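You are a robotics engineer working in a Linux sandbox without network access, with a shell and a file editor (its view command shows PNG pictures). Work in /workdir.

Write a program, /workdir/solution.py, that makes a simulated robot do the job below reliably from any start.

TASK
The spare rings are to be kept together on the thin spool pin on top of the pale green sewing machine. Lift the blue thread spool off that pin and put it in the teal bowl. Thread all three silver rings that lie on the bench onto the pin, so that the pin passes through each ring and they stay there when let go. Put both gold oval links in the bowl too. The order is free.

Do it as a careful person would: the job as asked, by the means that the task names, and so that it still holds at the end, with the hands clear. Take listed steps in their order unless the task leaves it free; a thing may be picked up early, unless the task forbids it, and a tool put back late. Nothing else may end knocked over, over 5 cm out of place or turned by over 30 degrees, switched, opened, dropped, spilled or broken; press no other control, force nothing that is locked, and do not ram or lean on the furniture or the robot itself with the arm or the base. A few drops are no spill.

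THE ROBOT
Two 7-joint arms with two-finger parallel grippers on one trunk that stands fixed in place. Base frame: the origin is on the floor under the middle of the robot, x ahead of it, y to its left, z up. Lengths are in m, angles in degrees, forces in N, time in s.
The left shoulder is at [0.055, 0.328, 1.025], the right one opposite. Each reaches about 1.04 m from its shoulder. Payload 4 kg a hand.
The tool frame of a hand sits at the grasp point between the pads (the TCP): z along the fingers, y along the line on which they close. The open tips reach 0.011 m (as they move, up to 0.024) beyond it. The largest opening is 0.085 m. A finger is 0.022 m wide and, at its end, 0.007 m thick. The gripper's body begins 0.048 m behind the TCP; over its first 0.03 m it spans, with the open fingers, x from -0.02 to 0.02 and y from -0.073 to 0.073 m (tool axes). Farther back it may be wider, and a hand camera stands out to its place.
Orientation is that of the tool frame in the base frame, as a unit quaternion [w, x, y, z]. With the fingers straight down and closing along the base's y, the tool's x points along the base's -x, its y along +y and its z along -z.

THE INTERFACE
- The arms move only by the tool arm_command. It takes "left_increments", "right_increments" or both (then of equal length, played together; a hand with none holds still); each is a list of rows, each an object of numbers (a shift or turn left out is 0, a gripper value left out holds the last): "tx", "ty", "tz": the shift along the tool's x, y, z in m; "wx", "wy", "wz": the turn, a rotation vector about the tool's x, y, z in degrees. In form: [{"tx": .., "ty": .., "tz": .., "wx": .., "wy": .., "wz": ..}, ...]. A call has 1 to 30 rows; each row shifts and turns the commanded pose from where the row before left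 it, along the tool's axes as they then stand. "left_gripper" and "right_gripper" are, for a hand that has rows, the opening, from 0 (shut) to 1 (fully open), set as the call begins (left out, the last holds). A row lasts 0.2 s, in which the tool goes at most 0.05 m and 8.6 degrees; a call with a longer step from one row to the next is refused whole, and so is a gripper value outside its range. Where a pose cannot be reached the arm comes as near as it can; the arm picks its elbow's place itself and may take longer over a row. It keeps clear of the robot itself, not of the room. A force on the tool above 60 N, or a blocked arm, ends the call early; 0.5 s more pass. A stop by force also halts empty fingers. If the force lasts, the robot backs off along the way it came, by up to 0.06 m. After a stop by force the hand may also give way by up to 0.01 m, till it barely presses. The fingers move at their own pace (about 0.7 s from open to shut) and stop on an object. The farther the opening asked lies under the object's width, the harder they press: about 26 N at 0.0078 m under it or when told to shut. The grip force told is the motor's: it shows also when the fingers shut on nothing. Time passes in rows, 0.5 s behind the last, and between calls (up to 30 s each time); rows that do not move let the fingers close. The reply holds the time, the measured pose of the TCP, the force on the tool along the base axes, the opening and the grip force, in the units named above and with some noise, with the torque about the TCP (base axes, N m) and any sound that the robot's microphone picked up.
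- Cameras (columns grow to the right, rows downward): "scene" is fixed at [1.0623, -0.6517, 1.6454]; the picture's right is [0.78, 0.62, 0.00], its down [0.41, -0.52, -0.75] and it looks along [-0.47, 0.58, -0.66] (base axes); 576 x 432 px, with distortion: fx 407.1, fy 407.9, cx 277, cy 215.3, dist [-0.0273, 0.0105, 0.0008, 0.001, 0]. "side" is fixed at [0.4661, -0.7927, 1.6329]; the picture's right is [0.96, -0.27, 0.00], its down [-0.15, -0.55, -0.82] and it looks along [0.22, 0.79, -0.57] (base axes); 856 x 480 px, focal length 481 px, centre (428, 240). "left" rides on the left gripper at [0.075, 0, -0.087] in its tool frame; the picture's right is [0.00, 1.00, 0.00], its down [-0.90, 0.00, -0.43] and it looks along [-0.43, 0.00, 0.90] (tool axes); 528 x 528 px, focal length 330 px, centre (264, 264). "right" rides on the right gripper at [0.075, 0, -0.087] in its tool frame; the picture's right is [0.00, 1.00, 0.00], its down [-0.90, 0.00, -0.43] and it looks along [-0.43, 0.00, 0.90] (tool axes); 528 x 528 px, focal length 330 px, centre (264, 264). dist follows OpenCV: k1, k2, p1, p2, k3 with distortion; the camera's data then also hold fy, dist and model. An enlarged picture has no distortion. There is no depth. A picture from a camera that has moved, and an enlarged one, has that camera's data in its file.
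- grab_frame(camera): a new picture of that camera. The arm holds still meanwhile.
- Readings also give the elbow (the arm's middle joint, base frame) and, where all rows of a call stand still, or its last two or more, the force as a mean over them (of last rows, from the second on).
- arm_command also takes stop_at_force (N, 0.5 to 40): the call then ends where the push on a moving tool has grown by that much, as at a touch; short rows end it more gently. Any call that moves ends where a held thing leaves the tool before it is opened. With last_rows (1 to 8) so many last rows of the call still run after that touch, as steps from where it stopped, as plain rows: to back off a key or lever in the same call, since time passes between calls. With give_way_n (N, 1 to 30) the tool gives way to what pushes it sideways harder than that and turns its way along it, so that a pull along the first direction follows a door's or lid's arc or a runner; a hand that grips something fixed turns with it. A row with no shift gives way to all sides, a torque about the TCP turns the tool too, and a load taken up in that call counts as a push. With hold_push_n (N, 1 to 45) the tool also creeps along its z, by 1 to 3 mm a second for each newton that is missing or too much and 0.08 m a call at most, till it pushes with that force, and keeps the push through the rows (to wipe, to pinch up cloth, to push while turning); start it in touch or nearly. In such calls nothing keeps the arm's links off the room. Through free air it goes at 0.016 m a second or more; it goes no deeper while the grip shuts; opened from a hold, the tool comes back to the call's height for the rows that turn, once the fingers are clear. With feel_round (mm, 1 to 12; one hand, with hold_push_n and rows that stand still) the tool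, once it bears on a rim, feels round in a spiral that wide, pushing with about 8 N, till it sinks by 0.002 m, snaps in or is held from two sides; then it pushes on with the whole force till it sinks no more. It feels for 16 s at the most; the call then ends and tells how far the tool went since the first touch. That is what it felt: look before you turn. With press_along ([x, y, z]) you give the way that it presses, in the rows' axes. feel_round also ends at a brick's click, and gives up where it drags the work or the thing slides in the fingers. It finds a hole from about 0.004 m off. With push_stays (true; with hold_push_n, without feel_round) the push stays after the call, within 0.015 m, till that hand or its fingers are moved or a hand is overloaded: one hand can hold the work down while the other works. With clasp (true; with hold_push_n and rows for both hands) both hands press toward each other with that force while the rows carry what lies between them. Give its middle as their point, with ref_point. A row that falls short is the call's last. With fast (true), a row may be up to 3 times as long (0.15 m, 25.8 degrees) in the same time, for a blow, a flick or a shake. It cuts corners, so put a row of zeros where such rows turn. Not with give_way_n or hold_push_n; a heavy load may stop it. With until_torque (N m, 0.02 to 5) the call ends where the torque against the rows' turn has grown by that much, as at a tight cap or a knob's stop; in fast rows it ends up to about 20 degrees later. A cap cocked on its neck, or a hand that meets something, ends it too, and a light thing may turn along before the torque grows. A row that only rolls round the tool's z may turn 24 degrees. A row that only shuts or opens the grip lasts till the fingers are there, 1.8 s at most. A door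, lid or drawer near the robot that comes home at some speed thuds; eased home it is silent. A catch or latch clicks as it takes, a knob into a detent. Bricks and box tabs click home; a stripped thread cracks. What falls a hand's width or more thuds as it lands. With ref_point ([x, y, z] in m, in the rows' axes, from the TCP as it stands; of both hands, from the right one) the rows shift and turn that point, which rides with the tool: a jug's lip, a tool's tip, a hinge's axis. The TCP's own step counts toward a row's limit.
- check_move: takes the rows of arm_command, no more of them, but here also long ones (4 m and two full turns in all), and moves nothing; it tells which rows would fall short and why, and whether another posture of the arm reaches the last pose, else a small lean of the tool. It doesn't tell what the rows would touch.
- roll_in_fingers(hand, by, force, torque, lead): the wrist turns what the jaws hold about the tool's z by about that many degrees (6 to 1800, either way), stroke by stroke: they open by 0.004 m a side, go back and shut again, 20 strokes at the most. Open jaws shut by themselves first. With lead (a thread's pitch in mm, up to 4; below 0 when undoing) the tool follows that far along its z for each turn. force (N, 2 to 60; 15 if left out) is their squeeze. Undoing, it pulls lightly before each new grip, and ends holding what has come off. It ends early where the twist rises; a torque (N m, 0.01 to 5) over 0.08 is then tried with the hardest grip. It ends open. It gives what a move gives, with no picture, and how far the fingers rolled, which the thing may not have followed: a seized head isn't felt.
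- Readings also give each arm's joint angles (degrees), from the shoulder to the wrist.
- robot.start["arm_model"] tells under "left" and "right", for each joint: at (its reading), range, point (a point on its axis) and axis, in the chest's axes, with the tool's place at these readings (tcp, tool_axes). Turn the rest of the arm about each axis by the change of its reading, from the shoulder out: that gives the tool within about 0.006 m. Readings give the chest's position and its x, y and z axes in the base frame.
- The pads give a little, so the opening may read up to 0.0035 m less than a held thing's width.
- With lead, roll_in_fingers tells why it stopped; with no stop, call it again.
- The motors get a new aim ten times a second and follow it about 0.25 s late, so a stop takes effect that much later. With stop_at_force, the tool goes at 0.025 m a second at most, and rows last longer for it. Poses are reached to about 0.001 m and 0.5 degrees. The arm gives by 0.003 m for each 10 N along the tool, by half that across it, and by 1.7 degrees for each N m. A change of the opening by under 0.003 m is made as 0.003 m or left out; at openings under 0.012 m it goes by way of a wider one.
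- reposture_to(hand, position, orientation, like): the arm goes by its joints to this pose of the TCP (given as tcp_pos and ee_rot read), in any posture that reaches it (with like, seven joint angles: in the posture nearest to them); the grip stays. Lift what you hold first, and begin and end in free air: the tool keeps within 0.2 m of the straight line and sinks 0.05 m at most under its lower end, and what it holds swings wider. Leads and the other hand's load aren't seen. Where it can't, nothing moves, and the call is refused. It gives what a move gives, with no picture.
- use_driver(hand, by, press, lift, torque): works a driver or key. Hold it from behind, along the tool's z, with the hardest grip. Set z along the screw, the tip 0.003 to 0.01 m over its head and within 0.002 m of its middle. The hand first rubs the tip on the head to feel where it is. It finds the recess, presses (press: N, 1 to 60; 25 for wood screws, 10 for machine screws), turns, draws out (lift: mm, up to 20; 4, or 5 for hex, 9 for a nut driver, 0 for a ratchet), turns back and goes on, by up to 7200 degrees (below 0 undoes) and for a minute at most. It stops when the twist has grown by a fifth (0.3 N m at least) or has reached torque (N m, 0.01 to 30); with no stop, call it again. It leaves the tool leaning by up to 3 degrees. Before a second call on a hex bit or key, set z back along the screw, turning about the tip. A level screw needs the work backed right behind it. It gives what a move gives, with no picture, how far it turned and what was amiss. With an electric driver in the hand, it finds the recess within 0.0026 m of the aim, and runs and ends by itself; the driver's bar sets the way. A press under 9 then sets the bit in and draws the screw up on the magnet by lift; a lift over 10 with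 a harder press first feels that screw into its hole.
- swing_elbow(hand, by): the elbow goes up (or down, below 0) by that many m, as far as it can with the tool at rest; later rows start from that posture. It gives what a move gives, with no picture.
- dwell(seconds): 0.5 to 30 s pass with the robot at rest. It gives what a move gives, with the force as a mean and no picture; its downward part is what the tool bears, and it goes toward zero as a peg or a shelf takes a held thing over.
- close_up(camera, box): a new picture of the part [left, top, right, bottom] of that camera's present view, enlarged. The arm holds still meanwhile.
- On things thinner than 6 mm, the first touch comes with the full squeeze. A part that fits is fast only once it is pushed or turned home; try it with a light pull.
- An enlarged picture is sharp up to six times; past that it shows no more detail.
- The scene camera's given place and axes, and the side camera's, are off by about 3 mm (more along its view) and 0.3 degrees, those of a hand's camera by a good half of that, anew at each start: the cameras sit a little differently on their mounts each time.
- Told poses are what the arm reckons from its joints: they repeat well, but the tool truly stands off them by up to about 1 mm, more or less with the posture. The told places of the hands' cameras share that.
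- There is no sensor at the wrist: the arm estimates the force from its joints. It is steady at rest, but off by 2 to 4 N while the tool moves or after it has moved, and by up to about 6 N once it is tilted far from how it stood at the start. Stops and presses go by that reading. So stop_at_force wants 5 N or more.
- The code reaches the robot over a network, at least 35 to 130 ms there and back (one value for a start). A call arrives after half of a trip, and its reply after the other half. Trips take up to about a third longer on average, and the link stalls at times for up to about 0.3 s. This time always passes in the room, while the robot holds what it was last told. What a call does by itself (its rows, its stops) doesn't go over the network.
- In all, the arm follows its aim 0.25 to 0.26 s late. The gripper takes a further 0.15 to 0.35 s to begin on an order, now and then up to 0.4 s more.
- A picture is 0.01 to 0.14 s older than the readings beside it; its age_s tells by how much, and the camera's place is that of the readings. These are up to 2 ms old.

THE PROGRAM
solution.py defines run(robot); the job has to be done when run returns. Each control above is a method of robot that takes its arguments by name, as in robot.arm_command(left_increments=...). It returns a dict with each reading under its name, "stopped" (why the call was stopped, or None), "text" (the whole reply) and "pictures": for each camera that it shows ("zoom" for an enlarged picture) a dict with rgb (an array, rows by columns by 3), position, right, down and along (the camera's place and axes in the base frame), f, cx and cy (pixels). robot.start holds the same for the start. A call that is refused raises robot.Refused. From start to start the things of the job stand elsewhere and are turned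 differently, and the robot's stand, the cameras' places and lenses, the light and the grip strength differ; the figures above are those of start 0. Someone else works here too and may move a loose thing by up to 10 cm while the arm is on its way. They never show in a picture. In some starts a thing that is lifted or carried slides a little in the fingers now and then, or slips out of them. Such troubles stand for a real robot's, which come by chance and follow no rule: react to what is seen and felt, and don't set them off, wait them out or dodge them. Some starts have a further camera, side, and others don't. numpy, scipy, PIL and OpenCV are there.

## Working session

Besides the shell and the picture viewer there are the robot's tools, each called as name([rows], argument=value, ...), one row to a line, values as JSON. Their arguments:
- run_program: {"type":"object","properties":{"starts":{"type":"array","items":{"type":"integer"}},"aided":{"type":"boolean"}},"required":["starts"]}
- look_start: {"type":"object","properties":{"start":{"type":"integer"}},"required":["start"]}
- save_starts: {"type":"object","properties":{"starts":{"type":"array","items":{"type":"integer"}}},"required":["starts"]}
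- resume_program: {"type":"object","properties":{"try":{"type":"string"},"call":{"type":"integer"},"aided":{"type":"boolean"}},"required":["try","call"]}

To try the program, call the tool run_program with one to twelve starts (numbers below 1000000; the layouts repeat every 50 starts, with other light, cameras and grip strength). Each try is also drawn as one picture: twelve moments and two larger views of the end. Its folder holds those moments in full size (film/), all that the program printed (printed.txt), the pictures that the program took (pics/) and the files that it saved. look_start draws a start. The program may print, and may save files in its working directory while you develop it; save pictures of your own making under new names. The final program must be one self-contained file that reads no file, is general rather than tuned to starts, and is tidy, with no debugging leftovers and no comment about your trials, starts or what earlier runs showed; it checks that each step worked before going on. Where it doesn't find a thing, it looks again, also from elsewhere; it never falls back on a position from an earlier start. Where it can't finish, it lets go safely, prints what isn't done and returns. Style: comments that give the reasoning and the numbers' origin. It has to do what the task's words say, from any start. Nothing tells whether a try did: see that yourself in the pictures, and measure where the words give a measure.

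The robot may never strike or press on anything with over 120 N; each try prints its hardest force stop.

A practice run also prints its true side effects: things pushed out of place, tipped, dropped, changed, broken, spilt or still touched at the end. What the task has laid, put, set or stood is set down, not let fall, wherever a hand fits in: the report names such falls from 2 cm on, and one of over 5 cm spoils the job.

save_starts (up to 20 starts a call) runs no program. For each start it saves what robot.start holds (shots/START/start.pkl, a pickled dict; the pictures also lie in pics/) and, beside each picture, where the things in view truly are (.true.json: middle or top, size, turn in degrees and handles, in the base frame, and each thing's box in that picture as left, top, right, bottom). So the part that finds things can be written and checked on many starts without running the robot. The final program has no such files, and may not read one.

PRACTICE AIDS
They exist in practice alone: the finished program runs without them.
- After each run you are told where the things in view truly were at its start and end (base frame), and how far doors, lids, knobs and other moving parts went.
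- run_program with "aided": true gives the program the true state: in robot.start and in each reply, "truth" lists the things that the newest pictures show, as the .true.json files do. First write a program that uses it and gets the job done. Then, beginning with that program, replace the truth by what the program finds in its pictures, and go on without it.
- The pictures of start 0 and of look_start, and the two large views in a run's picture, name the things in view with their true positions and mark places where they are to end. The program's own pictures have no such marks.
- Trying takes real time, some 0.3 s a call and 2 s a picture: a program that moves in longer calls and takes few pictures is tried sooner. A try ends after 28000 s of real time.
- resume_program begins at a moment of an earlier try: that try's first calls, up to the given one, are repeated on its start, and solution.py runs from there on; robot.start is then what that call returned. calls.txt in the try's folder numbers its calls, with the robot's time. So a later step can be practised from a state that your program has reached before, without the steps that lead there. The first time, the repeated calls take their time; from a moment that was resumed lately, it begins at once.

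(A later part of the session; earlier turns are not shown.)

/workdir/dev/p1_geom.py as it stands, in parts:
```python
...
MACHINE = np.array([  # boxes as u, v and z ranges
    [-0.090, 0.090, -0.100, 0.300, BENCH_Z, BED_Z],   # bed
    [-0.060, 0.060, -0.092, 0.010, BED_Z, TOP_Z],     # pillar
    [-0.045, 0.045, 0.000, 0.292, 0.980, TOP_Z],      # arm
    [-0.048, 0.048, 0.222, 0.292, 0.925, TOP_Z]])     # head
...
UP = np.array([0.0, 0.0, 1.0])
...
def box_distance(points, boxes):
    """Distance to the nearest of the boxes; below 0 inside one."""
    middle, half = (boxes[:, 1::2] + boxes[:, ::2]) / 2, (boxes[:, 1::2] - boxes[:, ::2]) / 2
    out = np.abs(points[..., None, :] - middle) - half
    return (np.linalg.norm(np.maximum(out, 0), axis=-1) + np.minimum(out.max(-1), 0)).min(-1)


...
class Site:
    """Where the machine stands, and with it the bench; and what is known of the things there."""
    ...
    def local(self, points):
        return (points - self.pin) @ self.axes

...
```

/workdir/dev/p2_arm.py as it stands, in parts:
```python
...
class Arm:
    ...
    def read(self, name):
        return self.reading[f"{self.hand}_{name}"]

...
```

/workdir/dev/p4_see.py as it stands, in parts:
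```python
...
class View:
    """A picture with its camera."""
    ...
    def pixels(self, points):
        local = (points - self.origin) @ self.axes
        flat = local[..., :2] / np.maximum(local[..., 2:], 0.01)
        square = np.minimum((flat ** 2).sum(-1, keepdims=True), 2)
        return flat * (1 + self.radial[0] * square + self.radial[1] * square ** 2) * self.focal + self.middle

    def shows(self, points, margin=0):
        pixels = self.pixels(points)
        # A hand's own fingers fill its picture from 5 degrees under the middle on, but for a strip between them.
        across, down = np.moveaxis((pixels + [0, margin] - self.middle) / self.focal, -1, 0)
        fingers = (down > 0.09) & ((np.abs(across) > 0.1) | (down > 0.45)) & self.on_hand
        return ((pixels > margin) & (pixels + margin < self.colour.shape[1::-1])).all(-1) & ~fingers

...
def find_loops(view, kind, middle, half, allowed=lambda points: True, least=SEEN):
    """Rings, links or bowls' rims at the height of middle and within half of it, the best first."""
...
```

```bash
cd /workdir; cat dev/p3_plan.py
```

```text
# ---------------------------------------------------------------------------
# Choosing grasps and releases. Candidates are scored by a cost without unit:
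# about 1 for each thing that is a little awkward, infinite for what cannot be.
# ---------------------------------------------------------------------------
SPOOL_LIFT = PIN_TOP_Z - TOP_Z + 0.025   # clear of the pin, also if it slides a little in the fingers


@dataclass
class Grasp:
    arm: Arm
    pose: np.ndarray    # with the jaws shut on the thing
    width: float        # of the thing between them
    opening: float      # of the jaws on the way there
    cost: float
    draw: np.ndarray = None   # the shift by which the hand draws the thing, if it is not to be lifted


def look_pose(poses):
    """Where the hand stops for a close look before a grasp: the thing shows just
    above the finger tips, and these are still higher than the bowl's rim."""
    return shifted(backed(poses, 0.07), 0.035 * UP)


def crowding(room):
    """A cost that grows as the free room falls under 15 mm."""
    return np.where(room < 0.002, np.inf, 4 * np.clip(1 - room / 0.015, 0, 1) ** 2)


def effort(arm, *pose_sets):
    """A cost for the hardest of the poses."""
    strain = np.max([arm.strain(poses) for poses in pose_sets], axis=0)
    return np.where(strain > 0.9, np.inf, strain ** 2)


def dislike(site, thing, azimuth):
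    """A cost for coming at a thing once more from a side that did not work."""
    return sum(2 * np.exp(-(wrap(azimuth - tried, 180) / 25) ** 2) for tried in site.tried(thing))


def threading_poses(site, arm, ring, pose):
    """For a ring that is taken in this pose: the poses over the pin and down on the
    stack, and the cost, for the best lean of the hand. The pin is too far away to
    be reached from above, so the hand leans about as it did when it took the ring."""
    centre, bore = to_tool(pose, np.array([ring.centre, pose[:3] + UP]))
    azimuth, tilt = grid(arm.facing(site.pin) + np.arange(-30, 31, 10), np.arange(10, 76, 2))
    slant = np.arcsin(-(tool_axes(azimuth, tilt) @ bore * heading(azimuth)).sum(-1))   # above 0: the far side is up
    rise = RING_R * np.sin(slant)[:, None]
    # Only the ring's far side has to pass over the pin's tip.
    over = pose_for(site.pin + UP * (PIN_TOP_Z + 0.003 + RING_WIRE - rise), azimuth, tilt, centre)
    down = pose_for(site.stack_top() + UP * (RING_WIRE + np.abs(rise)), azimuth, tilt, centre)
    hand = hand_balls(0.055)
    cost = (effort(arm, over, down) + (np.degrees(slant) / 14) ** 2 + ((azimuth - arm.facing(site.pin)) / 40) ** 2
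            + crowding(site.clearance(down, hand[hand[:, 2] < -0.015], pin=False)) / 2)
    best = np.argmin(cost)
    return over[best], down[best], cost[best]


def beside_bowl(site, load, azimuth):
    """Where the hand stops to look at the bowl, so that a load that slips there does not fall in."""
    return pose_for(site.bowl - 0.105 * heading(azimuth) + 0.10 * UP, azimuth, 28, load[:, :3].mean(0))


def depth_in_bowl(load, gap, tilt, ahead):
    """How low over the bowl's foot the middle of a load can be let down, for each of these tilts of the hand
    and distances past the bowl's middle. The hand keeps 5 mm off: the bowl is 3 mm out of round and is seen to 2."""
    height = np.arange(0.104, 0.004, -0.002)
    poses = pose_for(ahead[:, None] * heading(0.0) + height[:, None, None] * UP, 0, tilt, load[:, :3].mean(0))
    balls = np.vstack([hand_balls(gap) + [0, 0, 0, 0.005], load])
    free = (bowl_distance(to_base(poses, balls[:, :3]), np.zeros(3)) > balls[:, 3]).all(-1)
    return height[np.cumprod(free[1:], axis=0).sum(0)]


def bowl_release(site, arm, load, gap, start):
    """The pose in which the hand lets go in the bowl of a load that it brings from start, and the cost.
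    The knuckles are as wide as the bowl, so the more the hand leans, the less deep it gets."""
    tilt, ahead = grid(np.arange(0, 51, 5), (-0.006, 0, 0.006, 0.012))
    azimuths = arm.facing(site.bowl) + np.arange(-120, 121, 15)
    tilt, ahead, height = np.repeat([tilt, ahead, depth_in_bowl(load, gap, tilt, ahead)], len(azimuths), axis=1)
    azimuth = np.resize(azimuths, len(tilt))
    places = site.bowl + ahead[:, None] * heading(azimuth) + height[:, None] * UP
    poses = pose_for(places, azimuth, tilt, load[:, :3].mean(0))
    beside, hand = beside_bowl(site, load, azimuth), hand_balls(gap)
    room = np.min([site.clearance(poses, hand, floor=BENCH_Z, bowl=False),
                   site.clearance(beside, np.vstack([hand, load]), bowl=False) - 0.01], axis=0)
    cost = (effort(arm, poses, beside) + crowding(room) + site.hazard(beside[:, :3]) / 4
            + ((height - BOWL_FLOOR) / 0.02) ** 2 + (tilt / 40) ** 2 + ((azimuth - arm.facing(site.bowl)) / 90) ** 2)
    way = apart(beside[:, :3], start)
    cost += (way - way.min()) / 0.2   # coming in from the bowl's far side, 0.2 m on, is a little awkward
    cost[height > BOWL_H] = np.inf
    best = np.argmin(cost)
    return poses[best], cost[best]


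def room_to_slide(arm, pose):
    """How far the arm's load can slide down unnoticed in this pose, before it drops from
    the lower corner of the finger tips: about 5 mm for a link, and 30 for the spool."""
    sides = np.abs(arm.load[:, 1] - arm.load[:, 1].mean())
    gripped = to_base(pose, arm.load[sides > 0.8 * sides.max(), :3])
    return max(0, gripped[:, 2].max() - to_base(pose, np.array([[-0.011, 0, tip_reach(arm.gap)]]))[0, 2])


def bowl_entry(site, arm, pose, slide):
    """The stations that take the arm's load over the near rim and down the inner wall, to end above pose.
    It is carried low, so that it has little way to fall; but even if it has slid down by slide, it keeps
    6 mm off, for the bowl is too light to be felt and would be pushed away."""
    load = arm.load + [*(-slide * UP @ tool_axes(*pose[3:])), 0]
    held = load[:, :3].mean(0)
    end = to_base(pose, held[None])[0] - site.bowl
    ahead = np.linspace(-0.095, end @ heading(pose[3]), 9)
    height = np.maximum(depth_in_bowl(load + [0, 0, 0, 0.006], arm.gap, pose[4], ahead), end[2] + slide + 0.012)
    height = np.maximum.accumulate(height[::-1])[::-1]
    return pose_for(site.bowl + ahead[:, None] * heading(pose[3]) + height[:, None] * UP, *pose[3:], held)


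def held_balls(thing, pose):
    balls = thing.balls()
    return np.column_stack([to_tool(pose, balls[:, :3]), balls[:, 3]])


def grasp_pose(thing, azimuth, tilt, width):
    """The poses that shut the jaws to this width on a thing."""
    if thing.kind == "spool":   # a little above its middle, so that the tips clear what it rests on
        return pose_for(thing.centre + 0.005 * UP, azimuth, tilt, (0, 0, 0.010))
    # Upright fingers only catch the upper slope of a thin wire and squeeze it out.
    # Leaning, with the corners of the tips on the surface, they get at its widest part.
    # The pads rise backwards from these corners, which therefore go 1 mm past its middle.
    corner = thing.centre - thing.half_height * UP + 0.001 * heading(azimuth)
    return pose_for(corner, azimuth, tilt, (-0.011, 0, tip_reach(width)))


def obstacles(site, thing):
    """The other things; but not a rosette on which this one lies."""
    return [other for other in site.things if other is not thing
            and (other.kind != "rosette" or apart(other.centre, thing.centre) > 0.06)]


def approach_room(site, thing, poses, gap):
    """The free room round the hand on its way down to a thing."""
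    balls, others = hand_balls(gap), obstacles(site, thing) if gap > 0 else ()
    way = [poses + share * (look_pose(poses) - poses) for share in (0, 0.15, 0.5, 1)]
    return np.min([site.clearance(part, balls, floor=thing.floor, avoid=others) for part in way], axis=0)


def grasps_of_lying(site, arm, thing):
    """Grasps on a thing that lies or stands on a surface, the best first."""
    facing = arm.facing(thing.centre)
    # A link is held from 30 degrees of tilt on, the thicker ring also with less. A spool is
    # to end lying in the bowl, where the hand is upright. Past 64 the hand's body touches down.
    least, best = {"link": (32, 44), "ring": (20, 44), "spool": (0, 48 if thing.upright else 15)}[thing.kind]
    spares = (0.016, 0.009)   # the jaws come 8 mm a side wider than the thing, in a tight place 4.5
    tilts = np.arange(least, 65, 4)
    if thing.upright:   # round from above
        ways = [(thing.width, facing + np.arange(-130, 131, 10), np.zeros(27))]
    else:   # across its length, where it settles in the jaws by itself
        half_turn, skew = grid((0, 180), np.arange(-20, 21, 5))
        along = bearing(thing.axis) + half_turn + skew
        ways = [(thing.width, along, (skew / 12) ** 2)]
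        if thing.kind == "spool":   # or by its flat ends
            ways.append((SPOOL_H, along + 90, 1 + (skew / 8) ** 2))
    grasps = []
    for width, azimuths, costs in ways:
        azimuth, tilt = grid(facing + wrap(azimuths - facing), tilts)
        poses = grasp_pose(thing, azimuth, tilt, width)
        cost = (np.repeat(costs, len(tilts)) + effort(arm, poses, look_pose(poses))
                + ((tilt - best) / 15) ** 2 + ((azimuth - facing) / 100) ** 2 + dislike(site, thing, azimuth))
        poses, cost = poses[np.isfinite(cost)], cost[np.isfinite(cost)]
        for extra, spare in enumerate(spares):
            total = cost + extra + crowding(approach_room(site, thing, poses, width + spare))
            grasps += [Grasp(arm, pose, width, width + spare, c) for pose, c in zip(poses, total) if np.isfinite(c)]
    return sorted(grasps, key=lambda grasp: grasp.cost)


def grasps_on_pin(site, arm, thing):
    """The same for what is on the pin, and has to come straight up by the pin's length."""
    facing = arm.facing(thing.centre)
    azimuth, tilt = grid(facing + np.arange(-30, 31, 10), np.arange(20, 81, 2))
    poses, opening = grasp_pose(thing, azimuth, tilt, thing.width), thing.width + 0.024
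    hand = hand_balls(opening)
    cost = (effort(arm, poses, shifted(poses, SPOOL_LIFT * UP)) + (tilt / 70) ** 2 + ((azimuth - facing) / 40) ** 2
            + crowding(site.clearance(poses, hand[hand[:, 2] < -0.015], pin=False)) / 2 + dislike(site, thing, azimuth))
    return [Grasp(arm, poses[i], thing.width, opening, cost[i]) for i in np.argsort(cost) if np.isfinite(cost[i])]


def choose_grasp(site, arms, thing):
    """The best grasp of any of the arms, counting what it takes to put the thing away."""
    best = None
    for arm in arms:
        tilts = set()   # the tilt settles how the thing sits in the hand, so each is followed up once
        for grasp in (grasps_on_pin if site.on_pin(thing) else grasps_of_lying)(site, arm, thing):
            if best and grasp.cost >= best.cost:
                break
            if grasp.pose[4] in tilts:
                continue
            tilts.add(grasp.pose[4])
            if thing.kind == "ring":
                grasp.cost += threading_poses(site, arm, thing, grasp.pose)[-1]
            else:
                load = held_balls(thing, grasp.pose)
                grasp.cost += bowl_release(site, arm, load, grasp.width + LET_GO, thing.centre)[-1]
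            if grasp.cost < (best.cost if best else np.inf):
                best = grasp
    return best


def way_into_open(site, arm, thing, pose):
    """The shift by which the fingers, from this pose in a thing's hole, best draw it along the surface, or None."""
    direction, distance = grid(np.arange(0, 360, 10), (0.05, 0.08, 0.11, 0.14))
    shift = distance[:, None] * heading(direction)
    way = pose + np.linspace(0, 1, 9)[:, None, None] * np.pad(shift, ((0, 0), (0, 2)))
    beyond = thing.centre + shift + 0.025 * heading(direction)   # it is not to go over an edge
    free = (site.inside_bench(thing.centre + shift) > 0.04) & (np.abs(site.floor_under(beyond) - thing.floor) < 0.001)
    # The hand is to come no nearer to anything than it is; the thing may brush along, as it has play round the tips.
    for balls, play in ((hand_balls(0), 0.001), (held_balls(thing, pose), 0.005)):
        room = site.clearance(way, balls, floor=thing.floor, avoid=obstacles(site, thing))
        free &= room.min(0) >= min(room[0, 0], 0.006) - play
    # The farther it ends from everything, up to a hand's width, the more ways there are to lift it.
    space = site.clearance(pose_for(thing.centre + shift + 0.03 * UP, 0, 0), np.zeros((1, 4)), floor=thing.floor)
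    cost = np.where(free, effort(arm, *way) + distance / 0.1 + np.clip(0.09 - space, 0, 1) / 0.012, np.inf)
    return shift[np.argmin(cost)] if np.isfinite(cost.min()) else None


def choose_drag(site, arms, thing):
    """For a ring or link that is too hemmed in to be lifted: the shut fingers, which
    need less room, reach into its hole and draw it out into the open."""
    x, y = grid(np.linspace(-0.011, 0.011, 9), (-0.007, 0, 0.007))
    tips = np.vstack([np.column_stack([x, y, np.full(len(x), tip_reach(0) - back)]) for back in (0, 0.004, 0.008)])
    wire, drags = thing.balls(10), []
    for arm in arms:
        facing = arm.facing(thing.centre)
        azimuth, tilt, ahead, aside = grid(facing + np.arange(-130, 131, 10), np.arange(12, 61, 8),
                                           (-0.012, -0.007, -0.002, 0.003, 0.008), (-0.005, 0, 0.005))
        poses = shifted(grasp_pose(thing, azimuth, tilt, 0),
                        ahead[:, None] * heading(azimuth) + aside[:, None] * heading(azimuth + 90))
        play = spatial.KDTree(wire[:, :3]).query(to_base(poses, tips))[0].min(1) - wire[0, 3]
        cost = (effort(arm, poses, look_pose(poses)) + crowding(3 * play) + ((azimuth - facing) / 100) ** 2
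                + dislike(site, thing, azimuth))
        poses, cost = poses[np.isfinite(cost)], cost[np.isfinite(cost)]
        cost += crowding(approach_room(site, thing, poses, 0))
        drags += [Grasp(arm, pose, 0, 0, c) for pose, c in zip(poses, cost) if np.isfinite(c)]
    for drag in sorted(drags, key=lambda drag: drag.cost)[:20]:
        drag.draw = way_into_open(site, drag.arm, thing, drag.pose)
        if drag.draw is not None:
            return drag
    return None


def resting_pose(site, arm):
    """The pose that lays the arm's load on a clear spot of the bench, leaning as for a grasp."""
    spots = site.spots()
    spots = spots[spots[:, 2] < BED_Z]
    poses = pose_for(spots, arm.facing(spots), 44, arm.load[:, :3].mean(0))
    balls = arm.balls()
    poses = shifted(poses, (BENCH_Z - (to_base(poses[0], balls[:, :3])[:, 2] - balls[:, 3]).min()) * UP)
    room = np.minimum(site.clearance(poses, balls, floor=BENCH_Z, avoid=site.things), site.inside_bench(spots) / 2)
    return poses[np.argmin(effort(arm, poses, look_pose(poses)) + crowding(room / 4) + apart(spots, arm.aim[:3]))]
```

```bash
cd /workdir; sed -n 95,330p dev/p2_arm.py
```

```text
    def wound(self):
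        """Whether the joints have drifted so far from the working posture that one may meet its stop."""
        angles = np.array(self.read("joint angles"))
        return angles[1] < 0 or np.abs(angles[2::2]).max() > 50

    def take_posture(self):
        """Go by the joints to the parking pose in the working posture: elbow up, camera
        on top, and the three rolling joints at the middle of their range."""
        pose = self.parking
        wrist, upper, fore = self.triangle(pose)
        upper, fore = np.degrees([upper, fore])
        like = [self.first_axis * bearing(wrist), upper, 0, fore - upper, 0, 180 - pose[4] - fore, 0]
        x, y, z, w = Rotation.from_matrix(tool_axes(pose[3], pose[4])).as_quat()
        try:
            self.reading = self.robot.reposture_to(hand=self.hand, position=pose[:3].tolist(), like=[
                float(angle) for angle in like], orientation=[float(c) for c in (w, x, y, z)])
        except self.robot.Refused as refusal:
            raise Stuck(f"the {self.hand} arm cannot take its posture: {refusal}")
        self.aim, self.axes = pose.copy(), tool_axes(pose[3], pose[4])
        self.check_arrival(pose)

    def check_arrival(self, pose):
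        now = self.measured()
        if self.reading["stopped"] or np.linalg.norm(now[:3] - pose[:3]) > 0.008 or np.abs(now - pose)[3:].max() > 3:
            self.sync()
            raise Stuck(f"the {self.hand} arm did not get there ({self.reading['stopped']})")

    def play(self, poses, **options):
        """One call through up to 30 poses. Says whether it ran to its end."""
        rows, last, axes = [], self.aim, self.axes
        for pose in poses:
            new_axes = tool_axes(pose[3], pose[4])
            step = [*(pose - last)[:3] @ axes, *Rotation.from_matrix(axes.T @ new_axes).as_rotvec(degrees=True)]
            rows.append({name: float(value) for name, value in zip(("tx", "ty", "tz", "wx", "wy", "wz"), step)})
            last, axes = pose, new_axes
        try:
            self.reading = self.robot.arm_command(**{f"{self.hand}_increments": rows}, **options)
        except self.robot.Refused as refusal:
            raise Stuck(f"the {self.hand} arm refuses a move: {refusal}")
        self.aim, self.axes = last.copy(), axes
        if self.reading["stopped"]:
            self.sync()
        if self.load is not None and (self.told_loss() or not self.jaws_held_apart()):
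            self.give_up_load()
        return not self.reading["stopped"]

    def told_loss(self):
        return "left the tool" in (self.reading["stopped"] or "")

    def jaws_held_apart(self):
        return self.read("finger_gap") >= self.asked + 0.003

    def give_up_load(self):
        """Wait till what has slipped out has landed, see that the hand is empty, and report the loss."""
        place, heard, self.load = self.load_place(), self.reading["text"], None
        self.reading = self.robot.dwell(seconds=1)
        heard += self.reading["text"]
        if self.jaws_held_apart():   # it fell only a little, and they have shut on it again where it rests
            self.set_gap(self.gap + LET_GO)
        raise Lost("it slipped out of the fingers", place, silent="thud" not in heard)

    def gripper(self, gap):
        """The option of arm_command that sets this opening."""
        self.gap = self.asked = gap
        return {f"{self.hand}_gripper": float(np.clip(gap / FULL_GAP, 0, 1))}

    def move(self, *stations, step=0.03, **options):
        """Through the stations along straight lines, at step m and 6 degrees a row at most."""
        poses = np.vstack([between(a, b, step, 6.0) for a, b in zip((self.aim, *stations), stations)])
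        for part in np.array_split(poses, int(np.ceil(len(poses) / 30))):
            if not self.play(part, **options) and self.told_loss():   # late news of a loss that is known
                self.play(part)
            self.check_arrival(part[-1])

    def feel(self, goal, force=6):
        """Creep to goal, or until something is touched; 6 N is just above the error of the
        force reading. Gives how far above goal the hand ends."""
        poses = between(self.aim, goal, 0.004, 2.0)
        for part in np.array_split(poses, int(np.ceil(len(poses) / 30))):
            if not self.play(part, stop_at_force=force):
                break
        return self.measured()[2] - goal[2]

    def back_out(self):
        way, self.way_out = self.way_out, []
        if way:
            self.move(*way, step=0.015)

    def set_gap(self, gap):
        """Set the fingers, which lets go of what they hold. Gives the opening reached."""
        self.load, before = None, self.read("finger_gap")
        options = self.gripper(gap)
        for _ in range(3):   # until they stand; the gripper may begin late
            self.play([self.aim], **options)
            self.gap = self.read("finger_gap")
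            if abs(self.gap - gap) < 0.002 or (abs(self.gap - before) > 0.003 and self.read("grip_force") > 10):
                break
        return self.gap

    def roadmap(self, site, ends):
        """Stations for a way between two poses, these first and last, and the cost of each leg.
        They lie over the open bench and in front of the ends, with the hand turned as at either end."""
        held = np.zeros(3) if self.load is None else self.load[:, :3].mean(0)
        start, goal = tips = to_base(ends, held[None])[:, 0]
        u, v, z = grid((-0.31, -0.22, -0.13), np.arange(-0.5, 0.4, 0.1), 0)
        places = np.vstack([site.base(np.column_stack([u, v, z])),
                            *(tips - out * heading(site.yaw) for out in (0, 0.045, 0.09, 0.135, 0.2))])
        heights = [z for z in (*tips[:, 2], *tips[:, 2] + 0.05, 1.0, 1.17, 1.23) if z >= tips[:, 2].min()]
        points = np.vstack([start, *(places * [1, 1, 0] + z * UP for z in heights), goal])
        a, b = np.triu_indices(len(points))
        passed = points[a] + np.linspace(0.04, 0.96, 12)[:, None, None] * (points[b] - points[a])
        toll = np.where(passed[..., 2] < site.floor_under(passed), np.inf,
                        1 if self.load is None else site.hazard(passed))
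        tolls = np.empty((len(points), len(points)))
        tolls[a, b] = tolls[b, a] = toll.mean(0)
        stations = np.vstack([pose_for(points, *end[3:], held) for end in ends])
        lengths = np.linalg.norm(points[:, None] - points, axis=-1) + 0.01   # a corner counts as 1 cm,
        turned = lengths + 0.001 * np.hypot(*(ends[1] - ends[0])[3:])        # a degree as 1 mm
        return stations, np.block([[lengths, turned], [turned, lengths]]) * np.tile(tolls, (2, 2))

    def route(self, site, goal):
        """The stations of a free way to goal: the shortest, or with a load the least hazardous."""
        ends, balls = np.array([self.aim, goal]), self.balls()
        tall = [thing for thing in site.things if thing.kind == "spool"]
        # 25 mm of room, but near an end no more than there is at that end.
        end_room = np.minimum(site.clearance(ends, balls, avoid=tall), 0.025) - 0.002
        allowed = max(1.0, self.strain(ends).max() + 0.02)

        def free(poses):
            away = np.linalg.norm(poses[:, None, :3] - ends[:, :3], axis=-1)
            need = np.minimum(0.025, (end_room + 0.2 * away).min(1))
            return (self.strain(poses) <= allowed) & (site.clearance(poses, balls, avoid=tall) >= need)

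        if self.load is None and free(between(*ends, 0.012, 5.0)).all():
            return [goal]
        stations, costs = self.roadmap(site, ends)
        usable = free(stations)
        stations, costs = stations[usable], costs[np.ix_(usable, usable)]

        @functools.cache
        def open_leg(a, b):
            return free(between(stations[a], stations[b], 0.012, 5.0)).all()

        for _ in range(1500):   # only the legs of the best way so far are checked, as that takes the time
            totals, following = csgraph.dijkstra(costs, indices=len(costs) - 1, return_predecessors=True)
            if np.isinf(totals[0]):
                break
            way = [0]
            while following[way[-1]] >= 0:
                way.append(following[way[-1]])
            blocked = [(a, b) for a, b in zip(way, way[1:]) if not open_leg(a, b)]
            if not blocked:
                return list(stations[way[1:]])
            for a, b in blocked:
                costs[a, b] = costs[b, a] = np.inf
        raise Stuck(f"no free way for the {self.hand} hand")

    def park(self, site):
        """Out of the other arm's way, with the joints unwound."""
        if np.linalg.norm((self.aim - self.parking)[:3]) > 0.02:
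            try:
                self.move(*self.route(site, self.parking), step=0.04)
            except Stuck:
                if self.aim[2] < 1.19:   # a change of posture sinks by 5 cm and must stay over the spool
                    raise
        if self.wound() or np.linalg.norm((self.aim - self.parking)[:3]) > 0.02:
            try:
                self.take_posture()
            except Stuck:   # a wrist that has flipped over swings less wide from a straighter pose
                self.move(pose_for(self.parking[:3] + 0.12 * heading(self.parking[3]), self.parking[3], 50))
                self.take_posture()

    def travel(self, site, goal, *beyond, gap=None):
        """Go to goal by a free way and on through the poses beyond it, and set the empty
        fingers meanwhile. One arm works at a time."""
        self.partner.park(site)
        options = {} if gap is None else self.gripper(gap)
        self.move(*self.route(site, goal), *beyond, step=0.04 if self.load is None else 0.03, **options)
```

```bash
cd /workdir; cat > dev/t_edge.py <<'E'
import sys,glob,json
import numpy as np; np.set_printoptions(suppress=True,linewidth=170,precision=3)
for p in ('p1_geom','p4_see'): exec(open(f'/workdir/dev/{p}.py').read())
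from PIL import Image
def load(f):
    j=json.load(open(f[:-4]+'.json')); j['rgb']=np.array(Image.open(f).convert('RGB')); return j
site=Site([0.885,-0.05],0.0)
crops=[]
for n in (129,148,163,165,169):
    f=f'/workdir/runs/052_start708/pics/{n}_right.png'
    v=View(load(f),True)
    F=find_loops(v,'ring',site.pin+1.073*UP,0.15,lambda p: box_distance(site.local(p),MACHINE)<0.02,least=0.2)
    print(n,[(round(float(t.score),2),site.local(t.centre)[:2].round(3).tolist()) for t in F[:4]], 'shows',v.shows(np.array([0.891,-0.13,1.072]),30))
    c=v.pixels(np.array([0.888,-0.09,1.073])).astype(int); im=cv2.imread(f)
    M=np.float32([[3,0,-3*c[0]+270],[0,3,-3*c[1]+180]])
    crops.append(cv2.warpAffine(im,M,(540,360),flags=cv2.INTER_CUBIC))
crops.append(crops[0]*0)
cv2.imwrite('/tmp/edge.png',np.vstack([np.hstack(crops[i:i+3]) for i in (0,3)]))
E
python3 dev/t_edge.py
```

```text
129 [(0.73, [-0.001, 0.011]), (0.28, [-0.011, 0.043]), (0.27, [0.055, -0.107]), (0.26, [0.031, -0.094])] shows False
148 [(0.67, [-0.0, 0.006]), (0.29, [0.064, -0.11]), (0.28, [-0.009, 0.039]), (0.27, [-0.027, 0.014])] shows False
163 [(0.64, [-0.0, 0.006]), (0.54, [0.006, -0.079]), (0.26, [-0.029, -0.081]), (0.25, [0.021, -0.104])] shows True
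165 [(0.65, [0.0, 0.006]), (0.49, [0.006, -0.08]), (0.3, [0.001, 0.035]), (0.25, [-0.032, 0.017])] shows True
169 [(0.61, [0.002, 0.003]), (0.43, [0.006, -0.081]), (0.26, [-0.013, -0.095]), (0.24, [-0.038, 0.018])] shows True
```

View /tmp/edge.png

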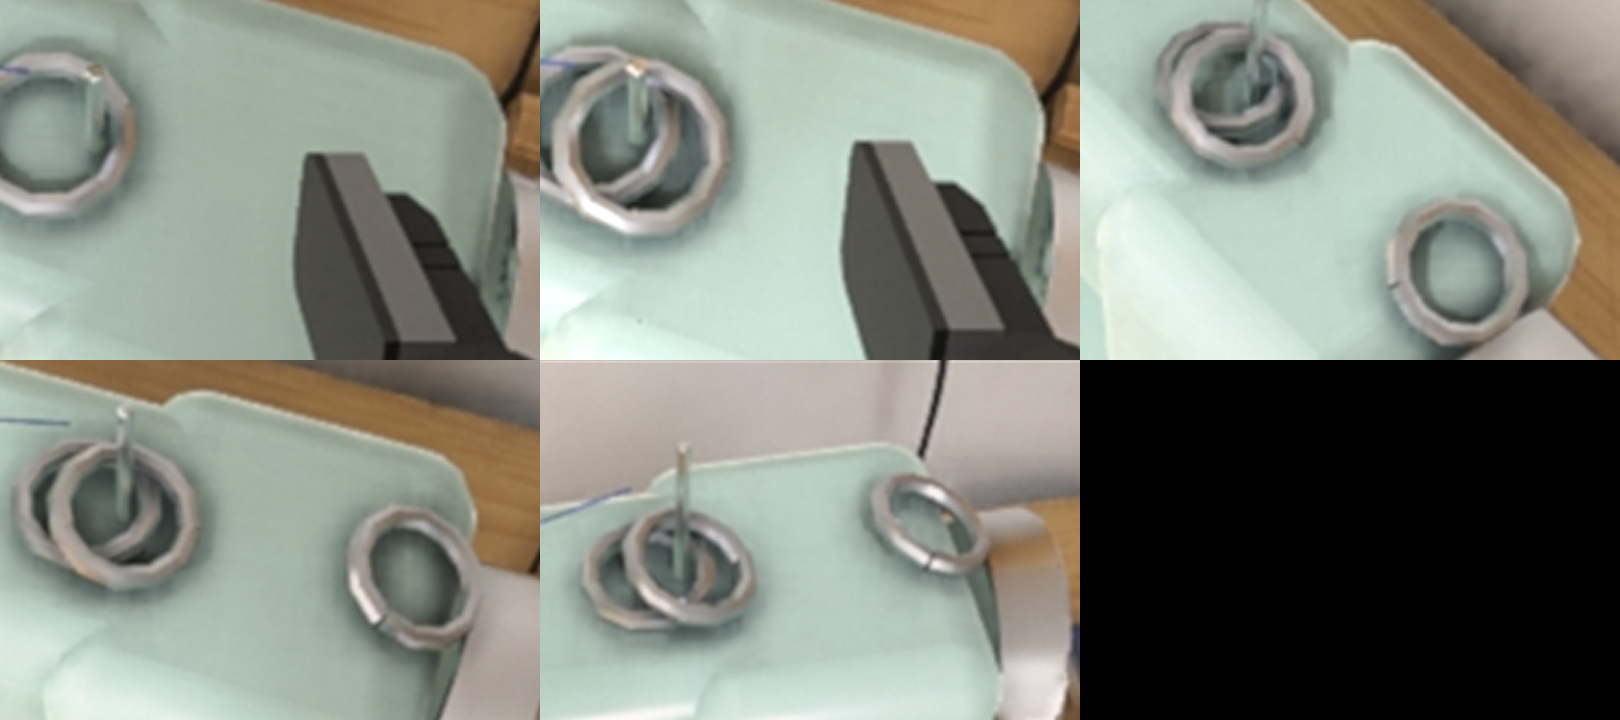

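```bash
cd /workdir; cat > solution.py <<'E'
def run(robot):
    print(sorted(robot.start.keys()))
    print(robot.start["text"][:1500])
    r = robot.grab_frame(camera="right")
    for t in r.get("truth", []):
        print(t)
E
sed -n 1,8p runs/052_start708/calls.txt
```

```text
1 2.4 s arm_command
2 10.8 s reposture_to
3 12.0 s arm_command
4 20.5 s reposture_to
5 27.0 s arm_command
6 27.1 s grab_frame
7 31.8 s arm_command
8 35.4 s arm_command
```

resume_program(try="052_start708", call=96, aided=true)

```text
start 708: the program ran to its end; ended at 262 s after 1 calls; force stops 0; side effects: harness ring is still touched; picture: runs/053_start708/film.png
truly, at the start (base frame, m): thread spool middle [0.885, -0.05, 1.092], turned -90.0 degrees; bowl middle [0.611, 0.213, 0.831], turned 106.0 degrees; harness ring middle [0.664, -0.139, 0.803], turned -85.0 degrees; spool pin top [0.885, -0.05, 1.07], turned -90.0 degrees; harness ring middle [0.791, -0.28, 0.803], turned -135.0 degrees; harness ring middle [0.552, -0.171, 0.803], turned -31.0 degrees; hook link middle [0.655, 0.075, 0.802], turned -112.0 degrees; hook link middle [0.743, 0.281, 0.802], turned -100.0 degrees
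truly, at the end (base frame, m): thread spool middle [0.616, 0.221, 0.828], turned -24.0 degrees; bowl middle [0.611, 0.213, 0.831], turned 106.0 degrees; harness ring middle [0.664, -0.139, 0.803], turned -85.0 degrees; spool pin top [0.885, -0.05, 1.07], turned -90.0 degrees; harness ring middle [0.791, -0.28, 0.803], turned -135.0 degrees; harness ring middle [0.884, -0.05, 1.118], turned 9.0 degrees; hook link middle [0.612, 0.217, 0.806], turned -90.0 degrees; hook link middle [0.609, 0.214, 0.811], turned 93.0 degrees; sewing machine hand wheel middle [0.885, -0.159, 1.02], turned to -0.0 degrees (shut 0.0, open 360.0); sewing machine middle [0.885, 0.05, 0.955], turned -90.0 degrees; sewing machine start button middle [0.822, -0.075, 0.9], slid to -0.0 (shut 0.0, open 0.003); presser foot lifter middle [0.892, 0.211, 0.922], slid to 0.0003 (shut 0.0, open 0.03); sewing machine cord middle [1.083, -0.219, 0.841]; entry stamp middle [1.065, -0.25, 0.84], turned -90.0 degrees; bells drawer middle [1.143, -0.369, 1.256], slid to 0.0 (shut 0.0, open 0.12); sewing machine plug middle [1.23, -0.25, 0.959], turned -90.0 degrees
truly, parts that move: sewing machine start button slides from 0 (shut) to 3 (open) mm: -0 at the start, -0 to -0 on the way, -0 at the end; ribbon drawer slides from 0 (shut) to 340 (open) mm: 0 at the start, 0 to 0 on the way, 0 at the end; presser foot lifter slides from 0 (shut) to 30 (open) mm: 0.3 at the start, 0.3 to 0.3 on the way, 0.3 at the end; sewing machine hand wheel turns from 0 (shut) to 360 (open) degrees: -0 at the start, -0 to -0 on the way, -0 at the end; bells drawer slides from 0 (shut) to 120 (open) mm: 0 at the start, 0 to 0 on the way, 0 at the end
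]
chest axes: [[1.0, 0.0, 0.0], [0.0, 1.0, 0.0], [0.0, 0.0, 1.0]]
{'name': 'thread spool', 'centre': [0.616, 0.221, 0.828], 'size': [0.032, 0.032, 0.045], 'yaw': -24.0, 'tilt': 90, 'foot_top_z': [0.809, 0.848]}
{'name': 'bowl', 'centre': [0.611, 0.213, 0.831], 'size': [0.124, 0.118, 0.061], 'yaw': 106.0, 'tilt': 0, 'foot_top_z': [0.8, 0.861]}
{'name': 'harness ring', 'centre': [0.664, -0.139, 0.803], 'size': [0.042, 0.042, 0.006], 'yaw': -85.0, 'tilt': 0, 'foot_top_z': [0.8, 0.806]}
{'name': 'spool pin', 'top': [0.885, -0.05, 1.07], 'size': [0.016, 0.016], 'yaw': -90.0}
{'name': 'harness ring', 'centre': [0.791, -0.28, 0.803], 'size': [0.042, 0.042, 0.006], 'yaw': -135.0, 'tilt': 0, 'foot_top_z': [0.8, 0.806]}
{'name': 'harness ring', 'centre': [0.884, -0.05, 1.119], 'size': [0.042, 0.042, 0.006], 'yaw': 9.0, 'tilt': 4, 'foot_top_z': [1.114, 1.123]}
{'name': 'hook link', 'centre': [0.612, 0.217, 0.806], 'size': [0.049, 0.025, 0.004], 'yaw': -90.0, 'tilt': 0, 'foot_top_z': [0.804, 0.808]}
{'name': 'hook link', 'centre': [0.609, 0.214, 0.811], 'size': [0.049, 0.025, 0.004], 'yaw': 93.0, 'tilt': 180, 'foot_top_z': [0.808, 0.813]}
{'name': 'sewing machine hand wheel', 'centre': [0.885, -0.159, 1.02], 'moves': 'turns', 'axis': [0.0, -1.0, 0.0], 'pivot': [0.885, -0.15, 1.02], 'now': -0.0, 'shut_open': [0.0, 360.0]}
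{'name': 'sewing machine', 'centre': [0.885, 0.05, 0.955], 'size': [0.4, 0.18, 0.31], 'yaw': -90.0, 'tilt': 0, 'foot_top_z': [0.8, 1.11]}
{'name': 'sewing machine start button', 'centre': [0.822, -0.075, 0.9], 'handles': [[0.819, -0.075, 0.9]], 'moves': 'slides', 'axis': [1.0, 0.0, 0.0], 'now': -0.0, 'shut_open': [0.0, 0.003]}
{'name': 'presser foot lifter', 'centre': [0.892, 0.211, 0.922], 'handles': [[0.893, 0.25, 0.928]], 'moves': 'slides', 'axis': [0.0, 0.0, -1.0], 'now': 0.0003, 'shut_open': [0.0, 0.03]}
{'name': 'sewing machine cord', 'centre': [1.083, -0.219, 0.841], 'corners': [[0.925, -0.151, 0.83], [0.917, -0.171, 0.819], [1.209, -0.25, 0.959], [1.209, -0.25, 0.959]], 'top_z': 0.959}
{'name': 'entry stamp', 'centre': [1.065, -0.25, 0.84], 'size': [0.06, 0.032, 0.08], 'yaw': -90.0, 'tilt': 0, 'foot_top_z': [0.8, 0.88]}
{'name': 'bells drawer', 'centre': [1.143, -0.369, 1.256], 'handles': [[1.056, -0.369, 1.256]], 'moves': 'slides', 'axis': [-1.0, 0.0, 0.0], 'now': 0.0, 'shut_open': [0.0, 0.12]}
{'name': 'sewing machine plug', 'centre': [1.23, -0.25, 0.959], 'size': [0.024, 0.02, 0.026], 'yaw': -90.0, 'tilt': 90, 'foot_top_z': [0.949, 0.969]}
```

```bash
cd /workdir; head -c 1800 runs/053_start708/printed.txt; cat > solution.py <<'E'
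def run(robot):
    s = robot.start
    print({k: s[k] for k in ("time", "stopped", "right_tcp_pos", "right_ft_force", "right_finger_gap") if k in s})
    print(s["text"][:300])
    r = robot.grab_frame(camera="right")
    print([(t["centre"], t["tilt"]) for t in r.get("truth", []) if "ring" in t["name"]])
E
```

```text
['arm_model', 'chest axes', 'chest position', 'left_ee_rot', 'left_elbow', 'left_finger_gap', 'left_ft_force', 'left_ft_torque', 'left_grip_force', 'left_joint angles', 'left_tcp_pos', 'pictures', "right joints allow a turn about the tool's z of", 'right_ee_rot', 'right_elbow', 'right_finger_gap', 'right_ft_force', 'right_ft_torque', 'right_grip_force', 'right_joint angles', 'right_tcp_pos', 'stopped', 'text', 'time', 'truth']
time: 261.7
left_tcp_pos: [0.4284, 0.638, 1.2001]
left_ee_rot: [-0.036, 0.935, 0.339, 0.097]
left_ft_force: [-0.1, 0.6, 0.0]
left_ft_torque: [-0.14, 0.01, -0.11]
left_finger_gap: 0.0851
left_grip_force: 0.1
left_joint angles: [-37.6, 15.1, 3.6, 61.7, -1.0, 91.3, 0.9]
left_elbow: [0.144, 0.4011, 1.4309]
right_tcp_pos: [0.8738, -0.0548, 1.1347]
right_ee_rot: [-0.069, 0.887, 0.143, 0.434]
right_ft_force: [2.3, 2.6, 1.4]
right_ft_torque: [-0.14, 0.38, -0.09]
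right_finger_gap: 0.0408
right_grip_force: 36.4
right_joint angles: [35.0, 49.6, 49.0, 44.8, 127.6, -46.3, -158.3]
right_elbow: [0.3291, -0.1511, 1.294]
right joints allow a turn about the tool's z of: [20.0, -350.0]
chest position: [-0.0001, -0.0, 1.0248]
chest axes: [[1.0, 0.0, 0.0], [0.0, 1.0, 0.0], [0.0, 0.0, 1.0]]
{'name': 'thread spool', 'centre': [0.616, 0.221, 0.828], 'size': [0.032, 0.032, 0.045], 'yaw': -24.0, 'tilt': 90, 'foot_top_z': [0.809, 0.848]}
{'name': 'bowl', 'centre': [0.611, 0.213, 0.831], 'size': [0.124, 0.118, 0.061], 'yaw': 106.0, 'tilt': 0, 'foot_top_z': [0.8, 0.861]}
{'name': 'harness ring', 'centre': [0.664, -0.139, 0.803], 'size': [0.042, 0.042, 0.006], 'yaw': -85.0, 'tilt': 0, 'foot_top_z': [0.8, 0.806]}
{'name': 'spool pin', 'top': [0.885, -0.05, 1.07], 'size': [0.016, 0.016], 'yaw': -90.0}
{'name': 'harness ring', 'centre': [0.791, -0.28, 0.803], 'size': [0.042, 0.04
```

resume_program(try="052_start708", call=97, aided=true)

```text
start 708: the program ran to its end; ended at 265 s after 1 calls; force stops 0; side effects: harness ring is still touched; picture: runs/054_start708/film.png
truly, at the start (base frame, m): thread spool middle [0.885, -0.05, 1.092], turned -90.0 degrees; bowl middle [0.611, 0.213, 0.831], turned 106.0 degrees; harness ring middle [0.664, -0.139, 0.803], turned -85.0 degrees; spool pin top [0.885, -0.05, 1.07], turned -90.0 degrees; harness ring middle [0.791, -0.28, 0.803], turned -135.0 degrees; harness ring middle [0.552, -0.171, 0.803], turned -31.0 degrees; hook link middle [0.655, 0.075, 0.802], turned -112.0 degrees; hook link middle [0.743, 0.281, 0.802], turned -100.0 degrees
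truly, at the end (base frame, m): thread spool middle [0.616, 0.221, 0.828], turned -24.0 degrees; bowl middle [0.611, 0.213, 0.831], turned 106.0 degrees; harness ring middle [0.664, -0.139, 0.803], turned -85.0 degrees; spool pin top [0.885, -0.05, 1.07], turned -90.0 degrees; harness ring middle [0.791, -0.28, 0.803], turned -135.0 degrees; harness ring middle [0.884, -0.05, 1.077], turned 9.0 degrees; hook link middle [0.609, 0.214, 0.811], turned 93.0 degrees; sewing machine hand wheel middle [0.885, -0.159, 1.02], turned to -0.0 degrees (shut 0.0, open 360.0); sewing machine middle [0.885, 0.05, 0.955], turned -90.0 degrees; sewing machine start button middle [0.822, -0.075, 0.9], slid to -0.0 (shut 0.0, open 0.003); presser foot lifter middle [0.892, 0.211, 0.922], slid to 0.0003 (shut 0.0, open 0.03); sewing machine cord middle [1.083, -0.219, 0.841]; entry stamp middle [1.065, -0.25, 0.84], turned -90.0 degrees; sewing machine plug middle [1.23, -0.25, 0.959], turned -90.0 degrees; bells drawer middle [1.143, -0.369, 1.256], slid to 0.0 (shut 0.0, open 0.12)
truly, parts that move: sewing machine hand wheel turns from 0 (shut) to 360 (open) degrees: -0 at the start, -0 to -0 on the way, -0 at the end; sewing machine start button slides from 0 (shut) to 3 (open) mm: -0 at the start, -0 to -0 on the way, -0 at the end; presser foot lifter slides from 0 (shut) to 30 (open) mm: 0.3 at the start, 0.3 to 0.3 on the way, 0.3 at the end; bells drawer slides from 0 (shut) to 120 (open) mm: 0 at the start, 0 to 0 on the way, 0 at the end
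{'time': 264.5, 'stopped': None, 'right_tcp_pos': [0.8733, -0.0541, 1.0931], 'right_ft_force': [1.0, 2.0, 2.0], 'right_finger_gap': 0.0408}
time: 264.5
left_tcp_pos: [0.4284, 0.6379, 1.2001]
left_ee_rot: [-0.036, 0.935, 0.339, 0.097]
left_ft_force: [-0.3, 0.6, 0.1]
left_ft_torque: [-0.14, -0.01, -0.11]
left_finger_gap: 0.0851
left_grip_force: 0.1
left_joint angles: [-37.6, 15.1, 3.6, 61.7, -1.0, 91.3, 0.9]
left_elbow: [0.144, 0.4011, 1.
[([0.664, -0.139, 0.803], 0), ([0.791, -0.28, 0.803], 0), ([0.884, -0.05, 1.077], 4)]
```

resume_program(try="052_start708", call=124, aided=true)

```text
start 708: the program ran to its end; ended at 327 s after 1 calls; force stops 0; side effects: harness ring on the floor; harness ring was dropped, not set down; harness ring was let fall 21 cm into its place; picture: runs/055_start708/film.png
truly, at the start (base frame, m): thread spool middle [0.885, -0.05, 1.092], turned -90.0 degrees; bowl middle [0.611, 0.213, 0.831], turned 106.0 degrees; harness ring middle [0.664, -0.139, 0.803], turned -85.0 degrees; spool pin top [0.885, -0.05, 1.07], turned -90.0 degrees; harness ring middle [0.791, -0.28, 0.803], turned -135.0 degrees; harness ring middle [0.552, -0.171, 0.803], turned -31.0 degrees; hook link middle [0.655, 0.075, 0.802], turned -112.0 degrees; hook link middle [0.743, 0.281, 0.802], turned -100.0 degrees
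truly, at the end (base frame, m): 
truly, parts that move: sewing machine hand wheel turns from 0 (shut) to 360 (open) degrees: -0 at the start, -0 to -0 on the way, -0 at the end; sewing machine start button slides from 0 (shut) to 3 (open) mm: -0 at the start, -0 to -0 on the way, -0 at the end; presser foot lifter slides from 0 (shut) to 30 (open) mm: 0.3 at the start, 0.3 to 0.3 on the way, 0.3 at the end; bells drawer slides from 0 (shut) to 120 (open) mm: 0 at the start, 0 to 0 on the way, 0 at the end
{'time': 327.2, 'stopped': None, 'right_tcp_pos': [0.7331, -0.0731, 1.1088], 'right_ft_force': [0.7, 4.2, 0.8], 'right_finger_gap': 0.0317}
time: 327.2
left_tcp_pos: [0.4283, 0.6381, 1.2002]
left_ee_rot: [-0.036, 0.935, 0.339, 0.097]
left_ft_force: [-0.2, 0.0, 1.3]
left_ft_torque: [0.11, 0.02, -0.08]
left_finger_gap: 0.0851
left_grip_force: 0.1
left_joint angles: [-37.6, 15.1, 3.7, 61.7, -1.0, 91.3, 0.9]
left_elbow: [0.144, 0.4011, 1.43
[]
```

```bash
cd /workdir; cp dev/final_v4.py solution.py; cat dev/ds.py | head -40; ls runs | wc -l; ls runs | sed 's/_.*//' | uniq -c | tr '\n' ' '; ls shots/4 shots/4/pics; python3 -c "
import json;print([t for t in json.load(open('shots/4/pics/000_scene.true.json'))][:4])" | cut -c1-900; nproc
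```

```text
import json, glob, os, numpy as np, cv2
def load(f):
    c=json.load(open(f[:-4]+'.json'))
    c['rgb']=cv2.imread(f)[:,:,::-1].copy(); c['file']=f; return c
def shots(run):
    S=json.load(open(run+'/shots.json')); F=sorted(f for f in glob.glob(run+'/pics/*.png') if not os.path.basename(f).startswith('000_'))
    out=[];i=0
    for s in S:
        want='zoom' if s['zoom'] else s['camera']
        j=i
        while j<len(F) and not (F[j].endswith('_'+want+'.png') and np.allclose(json.load(open(F[j][:-4]+'.json'))['position'],s['position'],atol=2e-4)): j+=1
        if j==len(F): continue
        s['file']=F[j]; s['run']=run; i=j+1; out.append(s)
    return out
def all_shots(pat='runs/01[3-6]_*'):
    return [s for r in sorted(glob.glob(pat)) if os.path.exists(r+'/shots.json') for s in shots(r)]
197
      1 004       1 005       1 006       1 007       1 008       1 009       2 010       1 011       2 012       2 013       8 014       2 015       1 016       1 017       6 018       1 019       2 020       2 021       6 022       1 023       1 024       1 025       2 026      12 027       4 028       6 029      12 033       1 034       8 035       3 036      12 037       1 038       2 039       6 040       1 041       1 042       2 043      12 044       1 045      12 046      12 047       1 048      12 049       8 050       6 051      12 052       1 053       1 054       1 055 shots/4:
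pics
start.pkl

shots/4/pics:
000_left.json
000_left.png
000_left.true.json
000_right.json
000_right.png
000_right.true.json
000_scene.json
000_scene.png
000_scene.true.json
000_side.json
000_side.png
000_side.true.json
['time_s', 'things']
2
```

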